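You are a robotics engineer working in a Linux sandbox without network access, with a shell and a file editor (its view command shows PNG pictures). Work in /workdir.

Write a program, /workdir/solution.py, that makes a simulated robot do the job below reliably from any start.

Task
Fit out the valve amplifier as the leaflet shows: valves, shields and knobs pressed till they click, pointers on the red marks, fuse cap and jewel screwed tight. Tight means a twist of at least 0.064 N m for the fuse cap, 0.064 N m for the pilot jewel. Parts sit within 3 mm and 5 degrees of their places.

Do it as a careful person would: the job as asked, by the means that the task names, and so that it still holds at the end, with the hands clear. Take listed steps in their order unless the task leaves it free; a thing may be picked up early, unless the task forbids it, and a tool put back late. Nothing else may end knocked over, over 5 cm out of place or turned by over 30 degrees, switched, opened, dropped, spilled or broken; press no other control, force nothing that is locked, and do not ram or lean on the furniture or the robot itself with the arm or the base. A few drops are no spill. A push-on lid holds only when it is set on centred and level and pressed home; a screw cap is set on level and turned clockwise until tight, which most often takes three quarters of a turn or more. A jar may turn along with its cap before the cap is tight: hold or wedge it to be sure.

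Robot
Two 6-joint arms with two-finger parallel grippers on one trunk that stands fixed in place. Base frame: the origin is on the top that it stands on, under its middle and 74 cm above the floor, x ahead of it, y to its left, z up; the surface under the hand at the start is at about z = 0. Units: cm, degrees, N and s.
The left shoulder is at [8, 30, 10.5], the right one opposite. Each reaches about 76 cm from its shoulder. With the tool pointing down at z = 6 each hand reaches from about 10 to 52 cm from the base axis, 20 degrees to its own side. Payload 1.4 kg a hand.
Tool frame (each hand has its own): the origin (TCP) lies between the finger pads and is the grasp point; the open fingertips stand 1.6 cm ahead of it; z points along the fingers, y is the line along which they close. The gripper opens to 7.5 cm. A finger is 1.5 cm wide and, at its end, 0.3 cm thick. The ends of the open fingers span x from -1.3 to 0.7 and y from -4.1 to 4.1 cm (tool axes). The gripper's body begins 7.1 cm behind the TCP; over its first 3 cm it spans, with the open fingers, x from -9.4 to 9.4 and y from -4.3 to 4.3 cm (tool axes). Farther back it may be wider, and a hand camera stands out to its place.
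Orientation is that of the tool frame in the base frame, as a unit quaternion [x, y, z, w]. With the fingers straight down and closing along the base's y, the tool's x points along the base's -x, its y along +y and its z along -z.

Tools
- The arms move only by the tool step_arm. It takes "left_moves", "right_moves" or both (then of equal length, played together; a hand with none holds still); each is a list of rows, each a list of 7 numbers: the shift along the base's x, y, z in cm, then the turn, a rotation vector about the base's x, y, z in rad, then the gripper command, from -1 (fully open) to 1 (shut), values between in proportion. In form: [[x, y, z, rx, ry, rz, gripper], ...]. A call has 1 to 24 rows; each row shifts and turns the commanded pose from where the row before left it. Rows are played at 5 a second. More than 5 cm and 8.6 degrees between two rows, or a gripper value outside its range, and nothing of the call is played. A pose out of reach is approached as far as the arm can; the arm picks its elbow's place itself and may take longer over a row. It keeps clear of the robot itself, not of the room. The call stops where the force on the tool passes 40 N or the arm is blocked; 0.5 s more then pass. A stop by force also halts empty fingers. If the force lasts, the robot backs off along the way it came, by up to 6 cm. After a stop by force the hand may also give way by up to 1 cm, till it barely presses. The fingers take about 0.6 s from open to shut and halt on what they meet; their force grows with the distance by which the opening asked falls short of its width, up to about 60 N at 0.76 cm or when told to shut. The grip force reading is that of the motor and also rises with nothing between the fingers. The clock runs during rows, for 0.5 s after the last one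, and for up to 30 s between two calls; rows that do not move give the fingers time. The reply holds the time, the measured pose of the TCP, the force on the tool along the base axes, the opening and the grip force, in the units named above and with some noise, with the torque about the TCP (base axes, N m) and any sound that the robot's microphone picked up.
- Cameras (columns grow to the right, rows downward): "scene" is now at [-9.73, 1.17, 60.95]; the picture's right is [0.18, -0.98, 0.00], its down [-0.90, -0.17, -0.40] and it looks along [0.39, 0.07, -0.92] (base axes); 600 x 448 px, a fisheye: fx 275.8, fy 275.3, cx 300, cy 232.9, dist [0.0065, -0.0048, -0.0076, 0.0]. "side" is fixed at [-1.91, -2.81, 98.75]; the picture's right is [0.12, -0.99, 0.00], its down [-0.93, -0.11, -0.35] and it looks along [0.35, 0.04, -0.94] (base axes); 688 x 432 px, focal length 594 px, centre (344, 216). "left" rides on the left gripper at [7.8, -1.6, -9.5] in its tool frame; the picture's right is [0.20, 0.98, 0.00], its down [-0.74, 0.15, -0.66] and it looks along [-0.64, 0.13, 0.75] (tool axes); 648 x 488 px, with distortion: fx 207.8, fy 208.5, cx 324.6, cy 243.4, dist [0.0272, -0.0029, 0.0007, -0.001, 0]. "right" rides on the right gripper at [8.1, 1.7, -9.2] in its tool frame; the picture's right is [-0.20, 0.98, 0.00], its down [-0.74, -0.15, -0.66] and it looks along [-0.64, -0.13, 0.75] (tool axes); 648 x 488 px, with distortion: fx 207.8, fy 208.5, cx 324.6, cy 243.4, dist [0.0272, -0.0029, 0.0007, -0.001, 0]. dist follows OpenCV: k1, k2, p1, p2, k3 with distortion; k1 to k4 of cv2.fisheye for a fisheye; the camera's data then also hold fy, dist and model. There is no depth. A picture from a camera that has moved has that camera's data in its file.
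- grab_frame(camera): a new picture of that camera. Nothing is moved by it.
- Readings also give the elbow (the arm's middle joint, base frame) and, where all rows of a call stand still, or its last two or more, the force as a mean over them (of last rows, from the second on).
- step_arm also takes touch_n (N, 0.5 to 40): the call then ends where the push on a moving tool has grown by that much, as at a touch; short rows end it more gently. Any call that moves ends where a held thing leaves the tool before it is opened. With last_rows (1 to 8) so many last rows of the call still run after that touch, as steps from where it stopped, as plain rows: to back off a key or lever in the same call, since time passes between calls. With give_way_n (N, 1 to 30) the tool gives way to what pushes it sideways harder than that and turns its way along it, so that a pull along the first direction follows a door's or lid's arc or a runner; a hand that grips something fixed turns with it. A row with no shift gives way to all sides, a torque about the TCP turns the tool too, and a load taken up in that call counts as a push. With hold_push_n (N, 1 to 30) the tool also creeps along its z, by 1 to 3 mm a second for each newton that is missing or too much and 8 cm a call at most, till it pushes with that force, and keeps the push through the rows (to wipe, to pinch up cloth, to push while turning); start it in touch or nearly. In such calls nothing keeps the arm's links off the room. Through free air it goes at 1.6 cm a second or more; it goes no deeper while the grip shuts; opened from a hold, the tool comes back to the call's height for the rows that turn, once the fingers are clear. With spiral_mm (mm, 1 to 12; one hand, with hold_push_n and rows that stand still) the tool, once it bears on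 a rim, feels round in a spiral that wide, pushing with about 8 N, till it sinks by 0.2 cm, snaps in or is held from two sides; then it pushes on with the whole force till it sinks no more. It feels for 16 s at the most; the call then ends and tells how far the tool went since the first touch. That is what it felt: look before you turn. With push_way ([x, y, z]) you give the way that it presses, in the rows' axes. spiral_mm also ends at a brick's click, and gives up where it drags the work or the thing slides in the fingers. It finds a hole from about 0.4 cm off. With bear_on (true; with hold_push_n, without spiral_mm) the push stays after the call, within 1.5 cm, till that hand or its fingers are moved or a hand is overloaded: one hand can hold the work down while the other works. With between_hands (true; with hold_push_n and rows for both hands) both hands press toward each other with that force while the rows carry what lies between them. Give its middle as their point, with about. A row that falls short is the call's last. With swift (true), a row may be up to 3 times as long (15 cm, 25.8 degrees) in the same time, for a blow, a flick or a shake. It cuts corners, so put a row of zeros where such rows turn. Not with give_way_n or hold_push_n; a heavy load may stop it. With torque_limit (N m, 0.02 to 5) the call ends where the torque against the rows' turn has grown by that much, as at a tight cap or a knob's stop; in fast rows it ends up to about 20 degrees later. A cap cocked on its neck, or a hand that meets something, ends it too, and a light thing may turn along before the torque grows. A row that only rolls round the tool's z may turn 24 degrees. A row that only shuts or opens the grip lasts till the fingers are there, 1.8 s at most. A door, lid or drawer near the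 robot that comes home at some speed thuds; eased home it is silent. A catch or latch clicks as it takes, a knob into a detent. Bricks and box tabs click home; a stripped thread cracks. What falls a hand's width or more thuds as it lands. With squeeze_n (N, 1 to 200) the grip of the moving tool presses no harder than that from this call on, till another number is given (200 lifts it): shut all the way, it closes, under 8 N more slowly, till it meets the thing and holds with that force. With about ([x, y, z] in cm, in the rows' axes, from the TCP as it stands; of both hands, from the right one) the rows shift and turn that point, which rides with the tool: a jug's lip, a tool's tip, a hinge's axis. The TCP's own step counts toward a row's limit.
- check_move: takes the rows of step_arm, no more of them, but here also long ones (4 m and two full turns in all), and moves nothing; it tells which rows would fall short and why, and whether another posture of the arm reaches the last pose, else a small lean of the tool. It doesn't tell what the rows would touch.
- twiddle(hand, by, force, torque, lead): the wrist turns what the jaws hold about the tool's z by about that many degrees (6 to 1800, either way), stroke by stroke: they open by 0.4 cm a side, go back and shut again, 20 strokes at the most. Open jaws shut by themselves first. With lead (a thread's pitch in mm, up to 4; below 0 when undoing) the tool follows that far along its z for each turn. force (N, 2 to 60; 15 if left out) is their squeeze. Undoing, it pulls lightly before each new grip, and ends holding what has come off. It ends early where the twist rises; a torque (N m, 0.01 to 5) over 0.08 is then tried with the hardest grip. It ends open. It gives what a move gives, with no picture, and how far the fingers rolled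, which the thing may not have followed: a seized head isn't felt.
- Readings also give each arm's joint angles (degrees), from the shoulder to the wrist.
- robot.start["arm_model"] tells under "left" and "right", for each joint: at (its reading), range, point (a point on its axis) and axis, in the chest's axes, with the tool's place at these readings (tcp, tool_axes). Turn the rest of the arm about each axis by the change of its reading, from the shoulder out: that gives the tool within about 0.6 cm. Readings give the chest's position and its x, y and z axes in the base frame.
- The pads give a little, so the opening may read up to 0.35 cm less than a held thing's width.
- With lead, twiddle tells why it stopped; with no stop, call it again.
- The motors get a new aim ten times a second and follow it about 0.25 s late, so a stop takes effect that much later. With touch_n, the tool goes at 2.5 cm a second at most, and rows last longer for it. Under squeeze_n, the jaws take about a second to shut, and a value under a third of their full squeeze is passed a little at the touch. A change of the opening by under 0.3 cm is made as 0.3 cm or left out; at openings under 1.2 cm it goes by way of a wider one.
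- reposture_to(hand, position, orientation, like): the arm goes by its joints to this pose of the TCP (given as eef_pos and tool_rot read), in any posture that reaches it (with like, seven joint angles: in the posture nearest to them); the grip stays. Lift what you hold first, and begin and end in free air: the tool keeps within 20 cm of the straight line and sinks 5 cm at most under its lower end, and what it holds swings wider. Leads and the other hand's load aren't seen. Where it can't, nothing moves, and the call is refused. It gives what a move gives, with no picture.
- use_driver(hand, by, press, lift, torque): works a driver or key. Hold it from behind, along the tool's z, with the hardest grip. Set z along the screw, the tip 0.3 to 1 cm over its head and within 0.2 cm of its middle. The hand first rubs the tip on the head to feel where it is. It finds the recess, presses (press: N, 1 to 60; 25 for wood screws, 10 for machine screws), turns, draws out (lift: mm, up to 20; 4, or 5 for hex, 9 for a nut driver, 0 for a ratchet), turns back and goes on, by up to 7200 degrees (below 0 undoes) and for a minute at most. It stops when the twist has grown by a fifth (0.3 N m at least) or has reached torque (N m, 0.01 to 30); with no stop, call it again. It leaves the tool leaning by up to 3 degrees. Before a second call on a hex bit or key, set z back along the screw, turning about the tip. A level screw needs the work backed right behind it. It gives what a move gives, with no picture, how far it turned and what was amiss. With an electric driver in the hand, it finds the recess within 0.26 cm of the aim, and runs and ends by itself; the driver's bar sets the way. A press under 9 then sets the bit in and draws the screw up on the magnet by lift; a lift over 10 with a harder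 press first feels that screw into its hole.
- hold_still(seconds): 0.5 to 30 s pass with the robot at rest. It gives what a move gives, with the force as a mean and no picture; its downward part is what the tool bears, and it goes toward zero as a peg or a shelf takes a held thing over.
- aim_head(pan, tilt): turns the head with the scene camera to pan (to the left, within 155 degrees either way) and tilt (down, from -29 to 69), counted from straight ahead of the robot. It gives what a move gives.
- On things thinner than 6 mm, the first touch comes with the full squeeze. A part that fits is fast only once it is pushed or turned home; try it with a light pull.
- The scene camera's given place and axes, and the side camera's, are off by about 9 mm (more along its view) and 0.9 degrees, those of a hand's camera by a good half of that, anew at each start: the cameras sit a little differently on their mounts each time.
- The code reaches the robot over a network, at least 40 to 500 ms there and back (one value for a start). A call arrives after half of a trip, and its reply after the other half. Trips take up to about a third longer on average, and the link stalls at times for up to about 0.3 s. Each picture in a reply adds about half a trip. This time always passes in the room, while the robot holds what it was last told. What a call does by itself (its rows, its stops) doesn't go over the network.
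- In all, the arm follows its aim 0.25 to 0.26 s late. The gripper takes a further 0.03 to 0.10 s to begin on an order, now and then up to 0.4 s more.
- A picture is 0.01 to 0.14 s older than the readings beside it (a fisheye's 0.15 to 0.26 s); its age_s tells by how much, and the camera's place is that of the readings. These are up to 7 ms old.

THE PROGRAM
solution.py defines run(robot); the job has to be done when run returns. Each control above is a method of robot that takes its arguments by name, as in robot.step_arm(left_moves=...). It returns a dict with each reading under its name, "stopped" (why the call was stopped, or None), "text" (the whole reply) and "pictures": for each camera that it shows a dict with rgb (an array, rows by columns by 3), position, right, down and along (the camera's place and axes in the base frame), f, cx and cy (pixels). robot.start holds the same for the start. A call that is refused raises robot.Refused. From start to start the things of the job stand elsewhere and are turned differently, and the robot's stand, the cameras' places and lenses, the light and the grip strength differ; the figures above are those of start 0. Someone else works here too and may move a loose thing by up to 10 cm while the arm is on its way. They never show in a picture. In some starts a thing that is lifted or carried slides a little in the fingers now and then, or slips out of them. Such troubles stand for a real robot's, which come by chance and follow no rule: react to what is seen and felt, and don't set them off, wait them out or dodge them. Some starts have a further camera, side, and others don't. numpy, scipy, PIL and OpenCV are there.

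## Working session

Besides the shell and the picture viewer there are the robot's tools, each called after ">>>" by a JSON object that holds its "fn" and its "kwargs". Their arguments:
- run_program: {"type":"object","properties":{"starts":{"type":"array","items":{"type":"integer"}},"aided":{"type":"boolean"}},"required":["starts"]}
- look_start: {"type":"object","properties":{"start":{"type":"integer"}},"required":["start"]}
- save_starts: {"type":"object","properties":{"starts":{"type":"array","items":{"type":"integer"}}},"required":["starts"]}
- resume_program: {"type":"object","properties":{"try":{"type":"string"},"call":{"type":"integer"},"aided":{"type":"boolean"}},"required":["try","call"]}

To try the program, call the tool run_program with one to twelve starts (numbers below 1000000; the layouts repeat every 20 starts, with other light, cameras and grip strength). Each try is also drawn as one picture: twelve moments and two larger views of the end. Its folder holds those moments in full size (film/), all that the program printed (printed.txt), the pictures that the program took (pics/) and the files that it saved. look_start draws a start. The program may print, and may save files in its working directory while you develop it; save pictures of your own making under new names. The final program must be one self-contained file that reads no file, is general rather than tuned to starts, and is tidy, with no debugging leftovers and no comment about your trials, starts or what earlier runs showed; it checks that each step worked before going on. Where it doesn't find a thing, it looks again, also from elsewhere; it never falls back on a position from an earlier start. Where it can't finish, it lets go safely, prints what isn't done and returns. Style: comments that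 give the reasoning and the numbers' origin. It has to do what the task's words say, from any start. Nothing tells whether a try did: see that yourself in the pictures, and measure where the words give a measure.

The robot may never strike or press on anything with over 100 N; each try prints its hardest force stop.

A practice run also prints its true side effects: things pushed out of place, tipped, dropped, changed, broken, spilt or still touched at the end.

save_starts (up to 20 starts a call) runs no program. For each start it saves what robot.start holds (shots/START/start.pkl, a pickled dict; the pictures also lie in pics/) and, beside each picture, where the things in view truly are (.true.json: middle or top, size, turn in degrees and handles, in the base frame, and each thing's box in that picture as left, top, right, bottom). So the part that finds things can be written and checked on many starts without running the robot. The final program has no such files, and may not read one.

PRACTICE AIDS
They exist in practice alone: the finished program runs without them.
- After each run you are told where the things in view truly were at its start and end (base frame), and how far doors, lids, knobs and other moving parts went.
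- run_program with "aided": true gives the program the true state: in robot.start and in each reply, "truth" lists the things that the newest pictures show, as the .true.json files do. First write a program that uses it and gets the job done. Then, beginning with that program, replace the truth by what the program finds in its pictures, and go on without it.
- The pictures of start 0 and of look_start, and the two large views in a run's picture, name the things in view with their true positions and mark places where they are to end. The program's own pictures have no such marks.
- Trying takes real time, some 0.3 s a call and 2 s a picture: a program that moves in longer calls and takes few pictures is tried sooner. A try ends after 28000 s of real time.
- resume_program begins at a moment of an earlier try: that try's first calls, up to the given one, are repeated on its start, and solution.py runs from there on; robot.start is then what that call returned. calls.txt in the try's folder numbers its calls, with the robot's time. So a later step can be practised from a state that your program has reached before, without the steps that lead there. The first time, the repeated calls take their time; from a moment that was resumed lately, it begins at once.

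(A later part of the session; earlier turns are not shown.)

View /workdir/tmp/b.png

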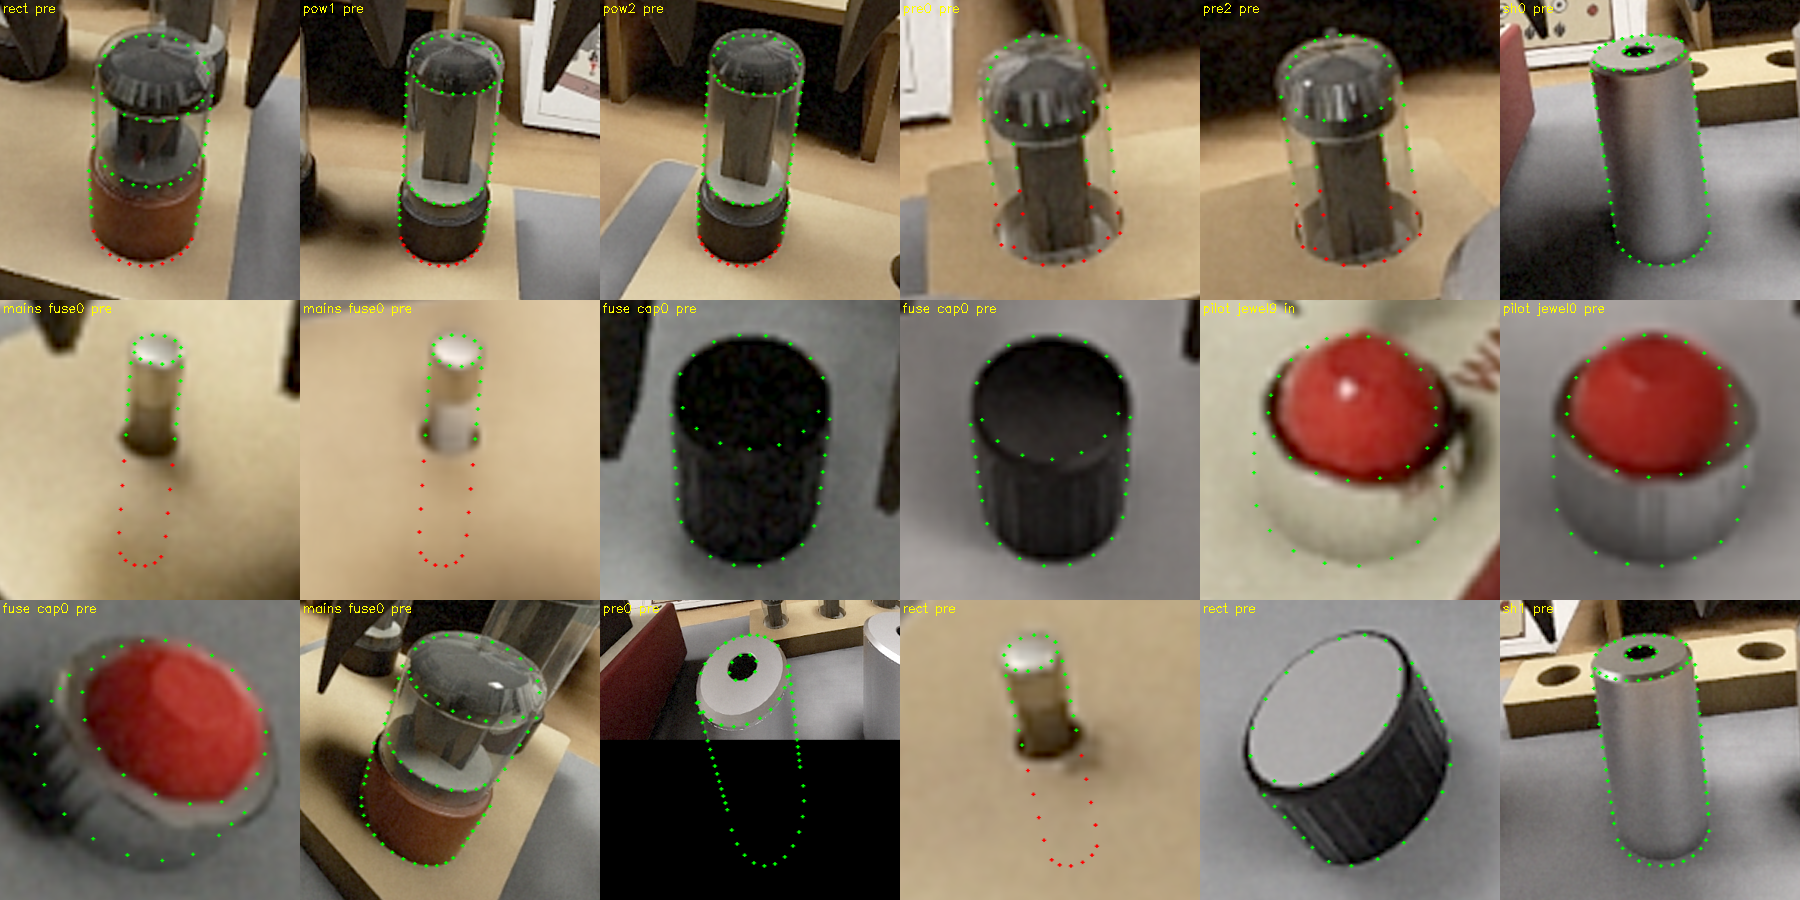

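```bash
cd /workdir; ls -la . dev tmp runs; cat dev/build.py; cat dev/p1_core.py
```

```text
.:
total 84
drwxr-xr-x  8 agent agent  4096 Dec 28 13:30 .
drwxr-xr-x 22 root  root   4096 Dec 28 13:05 ..
drwxr-xr-x  2 agent agent  4096 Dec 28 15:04 dev
drwxr-xr-x  2 agent agent  4096 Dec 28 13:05 pics
drwxr-xr-x 14 agent agent  4096 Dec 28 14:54 runs
drwxr-xr-x 22 agent agent  4096 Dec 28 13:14 shots
-rw-r--r--  1 agent agent 46293 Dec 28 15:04 solution.py
drwxr-xr-x  3 agent agent  4096 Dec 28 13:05 start0
drwxr-xr-x  2 agent agent  4096 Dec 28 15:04 tmp

dev:
total 160
drwxr-xr-x 2 agent agent  4096 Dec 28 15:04 .
drwxr-xr-x 8 agent agent  4096 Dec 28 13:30 ..
-rw-r--r-- 1 agent agent  3230 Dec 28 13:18 base0.py
-rw-r--r-- 1 agent agent   363 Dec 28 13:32 build.py
-rw-r--r-- 1 agent agent  1240 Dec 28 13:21 geo.py
-rw-r--r-- 1 agent agent 46295 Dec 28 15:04 lib.py
-rw-r--r-- 1 agent agent  9108 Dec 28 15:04 p1_core.py
-rw-r--r-- 1 agent agent 13116 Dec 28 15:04 p2_panel.py
-rw-r--r-- 1 agent agent  9689 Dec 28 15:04 p3_parts.py
-rw-r--r-- 1 agent agent 12247 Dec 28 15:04 p4_motion.py
-rw-r--r-- 1 agent agent  1154 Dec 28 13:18 s1.py
-rw-r--r-- 1 agent agent  2365 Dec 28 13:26 s2.py
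-rw-r--r-- 1 agent agent  1209 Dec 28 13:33 s3.py
-rw-r--r-- 1 agent agent  5105 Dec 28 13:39 s4.py
-rw-r--r-- 1 agent agent 12909 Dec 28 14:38 s5.py
-rw-r--r-- 1 agent agent  1826 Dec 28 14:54 s6.py

runs:
total 56
drwxr-xr-x 14 agent agent 4096 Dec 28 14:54 .
drwxr-xr-x  8 agent agent 4096 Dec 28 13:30 ..
drwxr-xr-x  3 agent agent 4096 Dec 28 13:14 002_start3
drwxr-xr-x  4 agent agent 4096 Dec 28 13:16 003_start6
drwxr-xr-x  4 agent agent 4096 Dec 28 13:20 004_start6
drwxr-xr-x  4 agent agent 4096 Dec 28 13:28 005_start6
drwxr-xr-x  4 agent agent 4096 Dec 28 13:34 006_start13
drwxr-xr-x  4 agent agent 4096 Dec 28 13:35 006_start15
drwxr-xr-x  4 agent agent 4096 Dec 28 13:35 006_start16
drwxr-xr-x  4 agent agent 4096 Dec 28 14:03 007_start6
drwxr-xr-x  4 agent agent 4096 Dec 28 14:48 008_start5
drwxr-xr-x  4 agent agent 4096 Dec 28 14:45 008_start7
drwxr-xr-x  4 agent agent 4096 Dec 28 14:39 008_start9
drwxr-xr-x  4 agent agent 4096 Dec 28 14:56 009_start5

tmp:
total 8300
drwxr-xr-x 2 agent agent    4096 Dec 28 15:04 .
drwxr-xr-x 8 agent agent    4096 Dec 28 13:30 ..
-rw-r--r-- 1 agent agent  719442 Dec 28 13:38 a.png
-rw-r--r-- 1 agent agent    1092 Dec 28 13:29 an.py
-rw-r--r-- 1 agent agent    1156 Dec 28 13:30 an2.py
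-rw-r--r-- 1 agent agent 1855361 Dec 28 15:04 b.png
-rw-r--r-- 1 agent agent    6504 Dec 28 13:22 ba.pkl
-rw-r--r-- 1 agent agent    3797 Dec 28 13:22 ba.py
-rw-r--r-- 1 agent agent    1400 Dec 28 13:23 c2.py
-rw-r--r-- 1 agent agent    1061 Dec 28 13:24 c3.py
-rw-r--r-- 1 agent agent    2344 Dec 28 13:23 circ.py
-rw-r--r-- 1 agent agent     545 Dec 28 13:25 f.py
-rw-r--r-- 1 agent agent    1773 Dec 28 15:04 f1.py
-rw-r--r-- 1 agent agent    1511 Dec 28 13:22 fr.py
-rw-r--r-- 1 agent agent    2815 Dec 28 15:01 h.py
-rw-r--r-- 1 agent agent    2292 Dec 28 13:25 id.py
-rw-r--r-- 1 agent agent    1289 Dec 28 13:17 kin.py
-rw-r--r-- 1 agent agent   35584 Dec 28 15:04 lib_old.py
-rw-r--r-- 1 agent agent     407 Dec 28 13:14 m.py
-rw-r--r-- 1 agent agent    1858 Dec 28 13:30 mk.py
-rw-r--r-- 1 agent agent     793 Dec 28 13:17 mont.py
-rw-r--r-- 1 agent agent     364 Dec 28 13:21 o.py
-rw-r--r-- 1 agent agent    5630 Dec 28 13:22 pc.pkl
-rw-r--r-- 1 agent agent    5630 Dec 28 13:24 pc2.pkl
-rw-r--r-- 1 agent agent    2120 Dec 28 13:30 print.txt
-rw-r--r-- 1 agent agent     767 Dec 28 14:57 sc.py
-rw-r--r-- 1 agent agent 2860277 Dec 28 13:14 side0.png
-rw-r--r-- 1 agent agent 2862708 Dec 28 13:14 side1.png
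-rw-r--r-- 1 agent agent     559 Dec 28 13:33 state6.pkl
-rw-r--r-- 1 agent agent    1165 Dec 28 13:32 t1.py
-rw-r--r-- 1 agent agent    2026 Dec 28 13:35 t2.py
-rw-r--r-- 1 agent agent    1227 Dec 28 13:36 t3.py
-rw-r--r-- 1 agent agent    1172 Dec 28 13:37 t4.py
-rw-r--r-- 1 agent agent     783 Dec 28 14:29 v.py
-rw-r--r-- 1 agent agent     420 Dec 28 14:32 v2.py
-rw-r--r-- 1 agent agent    1353 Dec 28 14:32 v3.py
-rw-r--r-- 1 agent agent     474 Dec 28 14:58 v4.py
-rw-r--r-- 1 agent agent    1422 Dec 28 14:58 v5.py
-rw-r--r-- 1 agent agent     869 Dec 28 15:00 v6.py
-rw-r--r-- 1 agent agent     969 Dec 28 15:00 v7.py
-rw-r--r-- 1 agent agent     846 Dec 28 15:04 vis.py
import sys,textwrap,glob
src=''.join(open(f).read() for f in sorted(glob.glob('/workdir/dev/p[0-9]_*.py')))
src=src.replace('@PRINT@','\n'.join(textwrap.wrap(open('/workdir/tmp/print.txt').read(),96)))
open('/workdir/dev/lib.py','w').write(src)
extra=''.join(open(f).read() for f in sys.argv[1:])
open('/workdir/solution.py','w').write((src+extra).rstrip()+'\n')
import base64
import itertools
import zlib

import cv2
import numpy as np
from scipy.spatial.transform import Rotation

# ---------------------------------------------------------------------------------------------
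# Poses are 4 x 4 matrices, lengths are in cm. The chassis frame has its origin in the middle of
# the panel, x toward the transformers, y to the left and z up.
# ---------------------------------------------------------------------------------------------

UP = np.array([0.0, 0.0, 1.0])
PANEL_HEIGHT = 6.52                  # over the table; the chassis stands on the job board
TABLE_Z, MAT_Z = -PANEL_HEIGHT, -5.4  # the table and the job board's mat in the chassis frame


class Failed(Exception):
    """A step didn't work; the text tells what is amiss."""


def unit(v):
    return v / (np.linalg.norm(v, axis=-1, keepdims=True) + 1e-12)


def turn(vector):
    return cv2.Rodrigues(np.asarray(vector, float))[0]


def turn_of(rotation):
    return Rotation.from_matrix(rotation[:3, :3]).as_rotvec()


def yaw(degrees):
    return turn(UP * np.radians(degrees))


def wrap(degrees):
    return (degrees + 180) % 360 - 180


def pose(place, rotation=np.eye(3)):
    result = np.eye(4)
    result[:3, :3], result[:3, 3] = rotation, place
    return result


def inverse(frame):
    return pose(-frame[:3, 3] @ frame[:3, :3], frame[:3, :3].T)


def carry(frame, points):
    return np.asarray(points, float) @ frame[:3, :3].T + frame[:3, 3]


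def nudged(frame, step):
    """The frame shifted by step[:3] and turned about its own origin by step[3:], in outer axes."""
    return pose(frame[:3, 3] + step[:3], turn(step[3:]) @ frame[:3, :3])


def step_between(first, second):
    return np.r_[second[:3, 3] - first[:3, 3], turn_of(second[:3, :3] @ first[:3, :3].T)]


def raised(frame, height):
    return pose(frame[:3, 3] + UP * height, frame[:3, :3])


def pointing(tilt, heading):
    """Tool axes with the fingers `tilt` degrees off straight down, toward `heading`, jaws level."""
    return yaw(heading) @ turn([0, -np.radians(tilt), 0]) @ np.diag([-1.0, 1.0, -1.0])


class Arm:
    """Kinematics from robot.start["arm_model"], in degrees. Its third joint is a dummy."""

    JOINTS = [0, 1, 3, 4, 5, 6]

    def __init__(self, start, side):
        model, chest = start["arm_model"][side], np.array(start["chest position"])
        self.at = np.array(model["at"])[self.JOINTS]
        self.low, self.high = np.array(model["range"])[self.JOINTS].T
        self.points = np.array(model["point"])[self.JOINTS] + chest
        self.axes = unit(np.array(model["axis"])[self.JOINTS])
        axes = Rotation.from_matrix(np.array(model["tool_axes"]).T).as_matrix()
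        self.tool = pose(np.array(model["tcp"]) + chest, axes)
        self.foot = self.points[0]

    def chain(self, joints):
        """The tool's pose, and a point on each joint's axis with its direction."""
        frame, points, axes = np.eye(4), [], []
        for point, axis, angle in zip(self.points, self.axes, np.radians(joints - self.at)):
            points.append(frame[:3, :3] @ point + frame[:3, 3])
            axes.append(frame[:3, :3] @ axis)
            rotation = turn(axis * angle)
            frame = frame @ pose(point - rotation @ point, rotation)
        return frame @ self.tool, np.array(points), np.array(axes)

    def forward(self, joints):
        return self.chain(joints)[0]

    def jacobian(self, joints, at):
        """Shift (cm) of the point `at` and turn (rad), for one radian of each joint."""
        _, points, axes = self.chain(joints)
        return np.vstack([np.cross(axes, at - points).T, axes.T])

    def solve(self, goal, joints):
        """Joint angles for a pose, or None. A radian counts as 20 cm, about the hand's length."""
        weight = np.array([1, 1, 1, 20, 20, 20.0])
        joints = np.array(joints, float)
        for _ in range(25):
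            frame, points, axes = self.chain(joints)
            error = step_between(frame, goal) * weight
            if np.abs(error).max() < 2e-3:
                return joints
            slope = np.vstack([np.cross(axes, frame[:3, 3] - points).T, axes.T * 20])
            change = np.linalg.solve(slope.T @ slope + 0.02 * np.eye(6), slope.T @ error)
            joints += np.degrees(change) * min(1, 0.5 / np.abs(change).max())
        return None

    def room(self, joints):
        """Degrees to the nearest joint limit; the stretched elbow (at about 15) counts as one."""
        if joints is None:
            return -90.0
        return min((joints - self.low).min(), (self.high - joints).min(), joints[2] - 22)

    def weight_torques(self, joints):
        """Rough torque (N m) of the links' weight on each joint: it only shapes the sag."""
        frame, points, axes = self.chain(joints)
        middles = [(points[1] + points[2]) / 2, (points[2] + points[3]) / 2,
                   frame[:3, 3] - 11 * frame[:3, 2]]
        newtons = [15, 10, 12]
        return np.array([sum(newtons[k] * np.cross(middles[k] - points[j], -UP) @ axes[j] / 100
                             for k in range(max(min(j, 3) - 1, 0), 3)) for j in range(6)])


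class View:
    """A picture with its lens. The camera (x right, y down) is said to be at `given` in the base
    frame; `frame` is where it truly is in the chassis frame, once that is known."""

    def __init__(self, picture):
        self.rgb = np.asarray(picture["rgb"], np.float32)
        self.focal = np.array([picture["f"], picture.get("fy", picture["f"])], float)
        self.centre = np.array([picture["cx"], picture["cy"]], float)
        self.dist = np.array(picture.get("dist", np.zeros(5)), float)
        self.fisheye = picture.get("model") == "fisheye"
        axes = np.array([picture["right"], picture["down"], picture["along"]], float).T
        self.given = pose(picture["position"], Rotation.from_matrix(axes).as_matrix())
        self.frame = self.given
        self.marks = 0  # how many marks of the panel's print placed this view
        self.fields = {}

    def pixels(self, points, frame=None):
        frame = self.frame if frame is None else frame
        local = (np.asarray(points, float) - frame[:3, 3]) @ frame[:3, :3]
        if self.fisheye:
            radius = np.hypot(local[..., 0], local[..., 1]) + 1e-9
            angle = np.arctan2(radius, local[..., 2])
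            bent = angle * np.polyval(np.r_[self.dist[::-1], 1], angle ** 2)
            return local[..., :2] * (bent / radius)[..., None] * self.focal + self.centre
        k1, k2, p1, p2, k3 = self.dist
        depth = np.maximum(local[..., 2], 1e-3)
        x, y = local[..., 0] / depth, local[..., 1] / depth
        r2 = np.minimum(x * x + y * y, 5)  # beyond the picture's corners the polynomial folds back
        gain = 1 + r2 * (k1 + r2 * (k2 + r2 * k3))
        bent = np.stack([x * gain + 2 * p1 * x * y + p2 * (r2 + 2 * x * x),
                         y * gain + p1 * (r2 + 2 * y * y) + 2 * p2 * x * y], -1)
        return bent * self.focal + self.centre

    def pixel_slopes(self, points, frame):
        """Pixels, and how they move with a small step (see nudged) of the camera."""
        pixels = self.pixels(points, frame)
        moved = [self.pixels(points, nudged(frame, step)) for step in 1e-5 * np.eye(6)]
        return pixels, (np.stack(moved, -1) - pixels[..., None]) / 1e-5

    def inside(self, pixels, margin=2):
        size = np.array(self.rgb.shape[1::-1]) - 1
        return ((pixels > margin) & (pixels < size - margin)).all(-1)

    def sample(self, pixels, image=None, how=cv2.INTER_CUBIC):
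        """The picture (or an image of its size) at an array of pixels with two leading axes."""
        where = np.clip(pixels, -10, 5000).astype(np.float32)
        image = self.rgb if image is None else image
        return cv2.remap(image, where, None, how, borderMode=cv2.BORDER_REPLICATE)

    def edge_field(self, blur):
        """Toward the brighter side at each pixel, in the colour that changes most there.

        The length is near 1 on a clear edge and near 0 where only grain (about 3 grey levels)
        changes the picture, so that a glare counts no more than any other edge.
        """
        if blur not in self.fields:
            smooth = cv2.GaussianBlur(self.rgb, (0, 0), blur)
            slopes = np.stack(np.gradient(smooth, axis=(1, 0)), -1)
            strongest = (slopes ** 2).sum(-1).argmax(-1)
            slope = np.take_along_axis(slopes, strongest[..., None, None], 2)[:, :, 0]
            floor = (1.6 + 0.018 * smooth.mean(-1, keepdims=True)) / (blur + 0.3)
            self.fields[blur] = slope / np.sqrt((slope ** 2).sum(-1, keepdims=True) + floor ** 2)
        return self.fields[blur]


def level_grid(x_range, y_range, z, per_cm):
    """Points of a level plane as a map seen from the robot: rows toward -x, columns toward -y."""
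    xs = x_range[1] - (np.arange(round((x_range[1] - x_range[0]) * per_cm)) + 0.5) / per_cm
    ys = y_range[1] - (np.arange(round((y_range[1] - y_range[0]) * per_cm)) + 0.5) / per_cm
    return np.stack(np.broadcast_arrays(xs[:, None], ys[None, :], z), -1)
```

```bash
cd /workdir; cat dev/p2_panel.py
```

```text
# ---------------------------------------------------------------------------------------------
# The arms' readings are millimetres and degrees off, so the hand cameras are placed by the
# lettering and dials on the panel, and each such fix teaches a model of the arms' errors.
# ---------------------------------------------------------------------------------------------

# The panel's print from x = 3 to -8 and y = 15 to -15 cm: 16 pixels a cm, 2 bits of ink a pixel.
PRINT_PER_CM = 16
PRINT = np.frombuffer(zlib.decompress(base64.b64decode("""
@PRINT@
""")), np.uint8)
PRINT = (PRINT[:, None] >> np.array([6, 4, 2, 0]) & 3).reshape(176, 480).astype(np.float32) / 3

# Marks on the print as (x, y, half height, half width). Whole words can be told apart from afar;
# small pieces stay usable where a finger or a part hides their neighbours.
ROWS_Y = (5.8, 0.0, -5.8)
WORDS = ([(2.3, 5.8, 0.4, 1.95), (-4.17, 12.2, 0.5, 1.8), (-4.17, -12.2, 0.5, 1.3),
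          (-6.8, 11.85, 0.6, 2.8), (-6.8, -11.95, 0.5, 1.9)]
         + [(2.3, y, 0.4, 1.2) for y in ROWS_Y[1:]]
         + [(-7.55, y, 0.38, 1.35) for y in ROWS_Y]
         + [(-0.4, y + 2.3, 0.45, 0.55) for y in ROWS_Y]
         + [(-3.5, y, 0.8, 1.25) for y in ROWS_Y])
PIECES = ([(2.3, y, 0.4, 0.7) for y in (7.0, 5.8, 4.6, 0.55, -0.55, -5.25, -6.35)]
          + [(-4.17, y, 0.45, 0.9) for y in (13.0, 11.3, -12.2)]
          + [(-6.8, y, 0.55, 0.95) for y in (13.6, 11.85, 10.1, -11.1, -12.8)]
          + [(-7.55, y + side, 0.38, 0.7) for y in ROWS_Y for side in (-0.6, 0.6)]
          + [(-0.4, y + 2.3, 0.42, 0.5) for y in ROWS_Y]
          + [(-3.3, y, 0.65, 0.4) for y in ROWS_Y]
          + [(x, y + side * dy, 0.35, 0.4) for y in ROWS_Y for side in (-1, 1)
             for x, dy in ((-3.87, 0.83), (-4.47, 1.43), (-5.3, 1.65), (-6.13, 1.43))])


def peak_offset(before, at, after):
    """Where a parabola through three samples has its top, counted from the middle one."""
    return 0.5 * (before - after) / np.minimum(before - 2 * at + after, -1e-9)


def match_print(view, camera, marks, reach, peaks):
    """Looks for marks within `reach` cm of where the camera (in the chassis frame) would see them.

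    Gives the marks' numbers, their points on the panel and the pixels where they were found.
    """
    scale, pad = PRINT_PER_CM, int(reach * PRINT_PER_CM) + 1
    edge = (pad + 8) / scale
    grid = level_grid((-8 - edge, 3 + edge), (-15 - edge, 15 + edge), 0, scale)
    pixels = view.pixels(grid, camera)
    green = cv2.GaussianBlur(view.sample(pixels, view.rgb[..., 1].copy()), (0, 0), 0.6)
    # Ink is the share of light missing against the paper nearby, so shadows drop out.
    paper = cv2.morphologyEx(cv2.GaussianBlur(green, (0, 0), 0.8), cv2.MORPH_CLOSE, np.ones((9, 9)))
    ink = np.clip(1 - (green + 4) / (paper + 4), -0.1, 1)
    sheet = cv2.copyMakeBorder(PRINT, *[pad + 8] * 4, cv2.BORDER_CONSTANT)
    taps = np.stack(np.meshgrid(np.arange(-6, 7), np.arange(-6, 7), indexing="ij"), -1)
    found = []
    for number, (x, y, high, wide) in enumerate(marks):
        row, col = int((3 + edge - x) * scale), int((15 + edge - y) * scale)
        high, wide = int(high * scale), int(wide * scale)
        slope = np.stack([pixels[row + 1, col], pixels[row, col + 1]], 1) - pixels[row, col, :, None]
        coarsest = np.linalg.svd(slope, compute_uv=False)[1] * scale  # pixels a cm
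        if not view.inside(pixels[row, col], 4) or coarsest < 2.5:
            continue
        # Blur the print as the camera does: by about 0.7 of its pixels.
        blur = np.exp(-0.5 * np.sum((taps @ slope.T) ** 2, -1) / 0.7 ** 2).astype(np.float32)
        patch = sheet[row - high - 6:row + high + 7, col - wide - 6:col + wide + 7]
        patch = cv2.filter2D(patch, -1, blur / blur.sum())[6:-6, 6:-6]
        area = ink[row - high - pad:row + high + pad + 1, col - wide - pad:col + wide + pad + 1]
        score = cv2.matchTemplate(area, patch, cv2.TM_CCOEFF_NORMED)
        for _ in range(peaks):
            v, u = np.unravel_index(score.argmax(), score.shape)
            if score[v, u] < (0.5 if peaks > 1 else 0.68):
                break
            contrast = area[v:v + 2 * high + 1, u:u + 2 * wide + 1].std() / patch.std()
            if 0 < min(u, v) and max(u, v) < 2 * pad and 0.25 < contrast < 2:
                shift = np.array([v + peak_offset(*score[v - 1:v + 2, u]) - pad,
                                  u + peak_offset(*score[v, u - 1:u + 2]) - pad, 0]) / scale
                found.append((number, grid[row, col], view.pixels(grid[row, col] - shift, camera)))
            score[max(v - 5, 0):v + 6, max(u - 8, 0):u + 9] = 0
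    return [np.array(column) for column in zip(*found)] if found else [np.zeros(0)] * 3


class Calibration:
    """A Kalman filter over both arms' errors and the chassis' place.

    For each arm: joint offsets (rad), sag (rad per N m), the camera's seat on the hand (cm and
    rad, tool axes) and a rest that holds only near the present pose (cm and rad, base axes).
    """

    OFFSET, SAG, SEAT, REST = (slice(6 * k, 6 * k + 6) for k in range(4))
    FIRST = {"left": 0, "right": 24}
    CHASSIS = slice(48, 51)
    REST_SPREAD = np.r_[[0.15] * 3, np.radians([0.35] * 3)]

    def __init__(self, arms, seats):
        self.arms, self.seats = arms, seats
        # The spreads follow the task's figures: 2 to 6 degrees at the tool, 5 mm at the camera.
        spread = np.r_[np.radians([1, 1.5, 1.5, 2, 2, 2]), np.radians([0.1, 0.3, 0.3, 0.5, 0.5, 0.1]),
                       [0.5] * 3, np.radians([0.6] * 3), self.REST_SPREAD]
        self.state = np.zeros(51)
        self.cover = np.diag(np.r_[spread, spread, 0, 0, 0] ** 2)
        self.last_seen = {}

    def set_chassis(self, x, y, degrees, spread):
        self.state[self.CHASSIS] = x, y, np.radians(degrees)
        self.cover[self.CHASSIS, :] = self.cover[:, self.CHASSIS] = 0
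        self.cover[self.CHASSIS, self.CHASSIS] = np.diag([spread, spread, spread / 25]) ** 2

    def chassis(self, state=None):
        x, y, angle = (self.state if state is None else state)[self.CHASSIS]
        return pose([x, y, PANEL_HEIGHT], turn(UP * angle))

    def kept(self, side, read):
        """The share of the rest that still holds: it fades over some 8 cm or 25 degrees."""
        step = step_between(self.last_seen.get(side, read), read)
        return np.exp(-np.linalg.norm(step[:3]) / 8 - np.linalg.norm(step[3:]) / 0.45)

    def tool(self, side, read, joints, state=None):
        """The tool's true pose in the chassis frame for a reading."""
        own = (self.state if state is None else state)[self.FIRST[side]:]
        arm = self.arms[side]
        error = own[self.OFFSET] + own[self.SAG] * arm.weight_torques(joints)
        true = arm.forward(joints + np.degrees(error)) @ inverse(arm.forward(joints)) @ read
        return inverse(self.chassis(state)) @ nudged(true, own[self.REST] * self.kept(side, read))

    def seat(self, side, state=None):
        """The camera's true pose in the tool frame."""
        own = (self.state if state is None else state)[self.FIRST[side]:]
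        return nudged(self.seats[side], own[self.SEAT])

    def camera(self, side, read, joints, state):
        """The camera's pose in the chassis frame, and its step for a change of the state."""
        chassis = self.chassis(state)
        tool = chassis @ self.tool(side, read, joints, state)
        camera, arm = tool @ self.seat(side, state), self.arms[side]
        slope = np.zeros((6, 51))
        own = slope[:, self.FIRST[side]:]
        own[:, self.OFFSET] = arm.jacobian(joints, camera[:3, 3])
        own[:, self.SAG] = own[:, self.OFFSET] * arm.weight_torques(joints)
        own[:, self.SEAT] = np.kron(np.eye(2), tool[:3, :3])
        own[:, self.REST] = np.eye(6)
        own[:3, 21:24] = np.cross(np.eye(3), camera[:3, 3] - tool[:3, 3]).T
        slope[:2, 48:50] = -np.eye(2)
        slope[:, 50] = -np.r_[np.cross(UP, camera[:3, 3] - chassis[:3, 3]), UP]
        return inverse(chassis) @ camera, np.kron(np.eye(2), chassis[:3, :3].T) @ slope

    def updated(self, model, seen, noise, state):
        """State and covariance after pixels `seen`; model(state) gives pixels and their slopes."""
        for lenience in (8, 4, 2, 2):
            pixels, slope = model(state)
            miss = np.linalg.norm(seen - pixels, axis=1)
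            spread = np.repeat(noise ** 2 + (miss / lenience) ** 2 + (miss > 6 * lenience * noise) * 1e4, 2)
            slope = slope.reshape(-1, 51)
            gain = np.linalg.solve(slope @ self.cover @ slope.T + np.diag(spread), slope @ self.cover).T
            state = self.state + gain @ ((seen - pixels).ravel() + slope @ (state - self.state))
        cover = self.cover - gain @ slope @ self.cover
        return state, (cover + cover.T) / 2

    def place(self, view, side, joints):
        """Sets the view's true pose, from the panel's print as far as it is in sight."""
        read = view.given @ inverse(self.seats[side])
        rest = np.arange(51)[self.FIRST[side]:][self.REST]
        fade = np.ones(51)
        fade[rest] = 0.9 * self.kept(side, read)
        self.state, self.cover = self.state * fade, self.cover * np.outer(fade, fade)
        self.cover[rest, rest] += (1 - fade[rest] ** 2) * self.REST_SPREAD ** 2
        self.cover[self.CHASSIS, self.CHASSIS] += np.diag([0.01, 0.01, 0.0004]) ** 2
        self.last_seen[side] = read

        def model(points):
            def predict(state):
                camera, slope = self.camera(side, read, joints, state)
                pixels, moves = view.pixel_slopes(points, camera)
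                return pixels, moves @ slope
            return predict

        state = self.guess_from_words(view, model, self.camera(side, read, joints, self.state)[0])
        for reach in (0.4, 0.25):
            _, points, seen = match_print(view, self.camera(side, read, joints, state)[0], PIECES, reach, 1)
            if len(points) < 4:
                view.marks = 0
                break
            state, cover = self.updated(model(points), seen, 0.25, state)
            view.marks = int((np.linalg.norm(model(points)(state)[0] - seen, axis=1) < 0.8).sum())
        if view.marks >= max(4, 0.6 * len(points)):
            self.state, self.cover = state, cover
        else:
            view.marks = 0
        view.frame = self.camera(side, read, joints, self.state)[0]
        return view

    def learn_fingertips(self, side, views):
        """Ties the camera to the grip, from views with fully open jaws before changing ground.

        Only the fingers are dark in all of them, so the brightest of each pixel outlines them.
        """
        bright = np.max([cv2.GaussianBlur(view.rgb.mean(2), (0, 0), 0.5) for view in views], 0)
        tips = np.array([[0.6, -3.88, 1.6], [0.6, 3.88, 1.6]])  # the corners toward the camera
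        along, across = np.meshgrid(np.arange(-35, 22, 0.2), np.arange(-30, 30, 0.2), indexing="ij")
        seen = []
        for tip in tips:
            end, root = views[0].pixels([tip, tip - [0.6, 0, 3]], self.seat(side))
            way = unit(end - root)
            normal = way[::-1] * [1, -1]
            grey = views[0].sample(end + along[..., None] * way + across[..., None] * normal, bright)
            labels = cv2.connectedComponents(np.uint8(grey < np.percentile(grey, [3, 60]).mean()))[1]
            finger = labels == np.bincount(labels[0], labels[0] > 0).argmax()
            last = along[finger].max()
            seen.append(end + way * last + normal * across[finger & (along > last - 2)].mean())

        def predict(state):
            pixels, moves = views[0].pixel_slopes(tips, self.seat(side, state))
            slope = np.zeros((2, 2, 51))
            slope[..., self.FIRST[side]:][..., self.SEAT] = moves
            return pixels, slope

        if np.abs(predict(self.state)[0] - seen).max() > 12:
            return False
        self.state, self.cover = self.updated(predict, np.array(seen), 0.4, self.state)
        return True

    def guess_from_words(self, view, model, camera):
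        """A first state: the one that three whole words suggest and most others agree with."""
        numbers, points, seen = match_print(view, camera, WORDS, 3.5, 2)
        if len(set(numbers)) < 3:
            return self.state
        pixels, slope = model(points)(self.state)
        flat, miss = slope.reshape(-1, 51), (seen - pixels).ravel()
        joint = flat @ self.cover @ flat.T
        best, best_state = 3.0, self.state
        for trio in itertools.combinations(range(len(points)), 3):
            if len(set(numbers[list(trio)])) < 3:
                continue
            rows = (2 * np.array(trio)[:, None] + [0, 1]).ravel()
            pull = np.linalg.solve(joint[np.ix_(rows, rows)] + 0.7 * np.eye(6), miss[rows])
            left = np.linalg.norm((miss - joint[:, rows] @ pull).reshape(-1, 2), axis=1)
            score = np.exp(-(left / 3) ** 2).sum() - pull @ miss[rows] / 40
            if score > best:
                best, best_state = score, self.state + self.cover @ flat[rows].T @ pull
        return best_state
```

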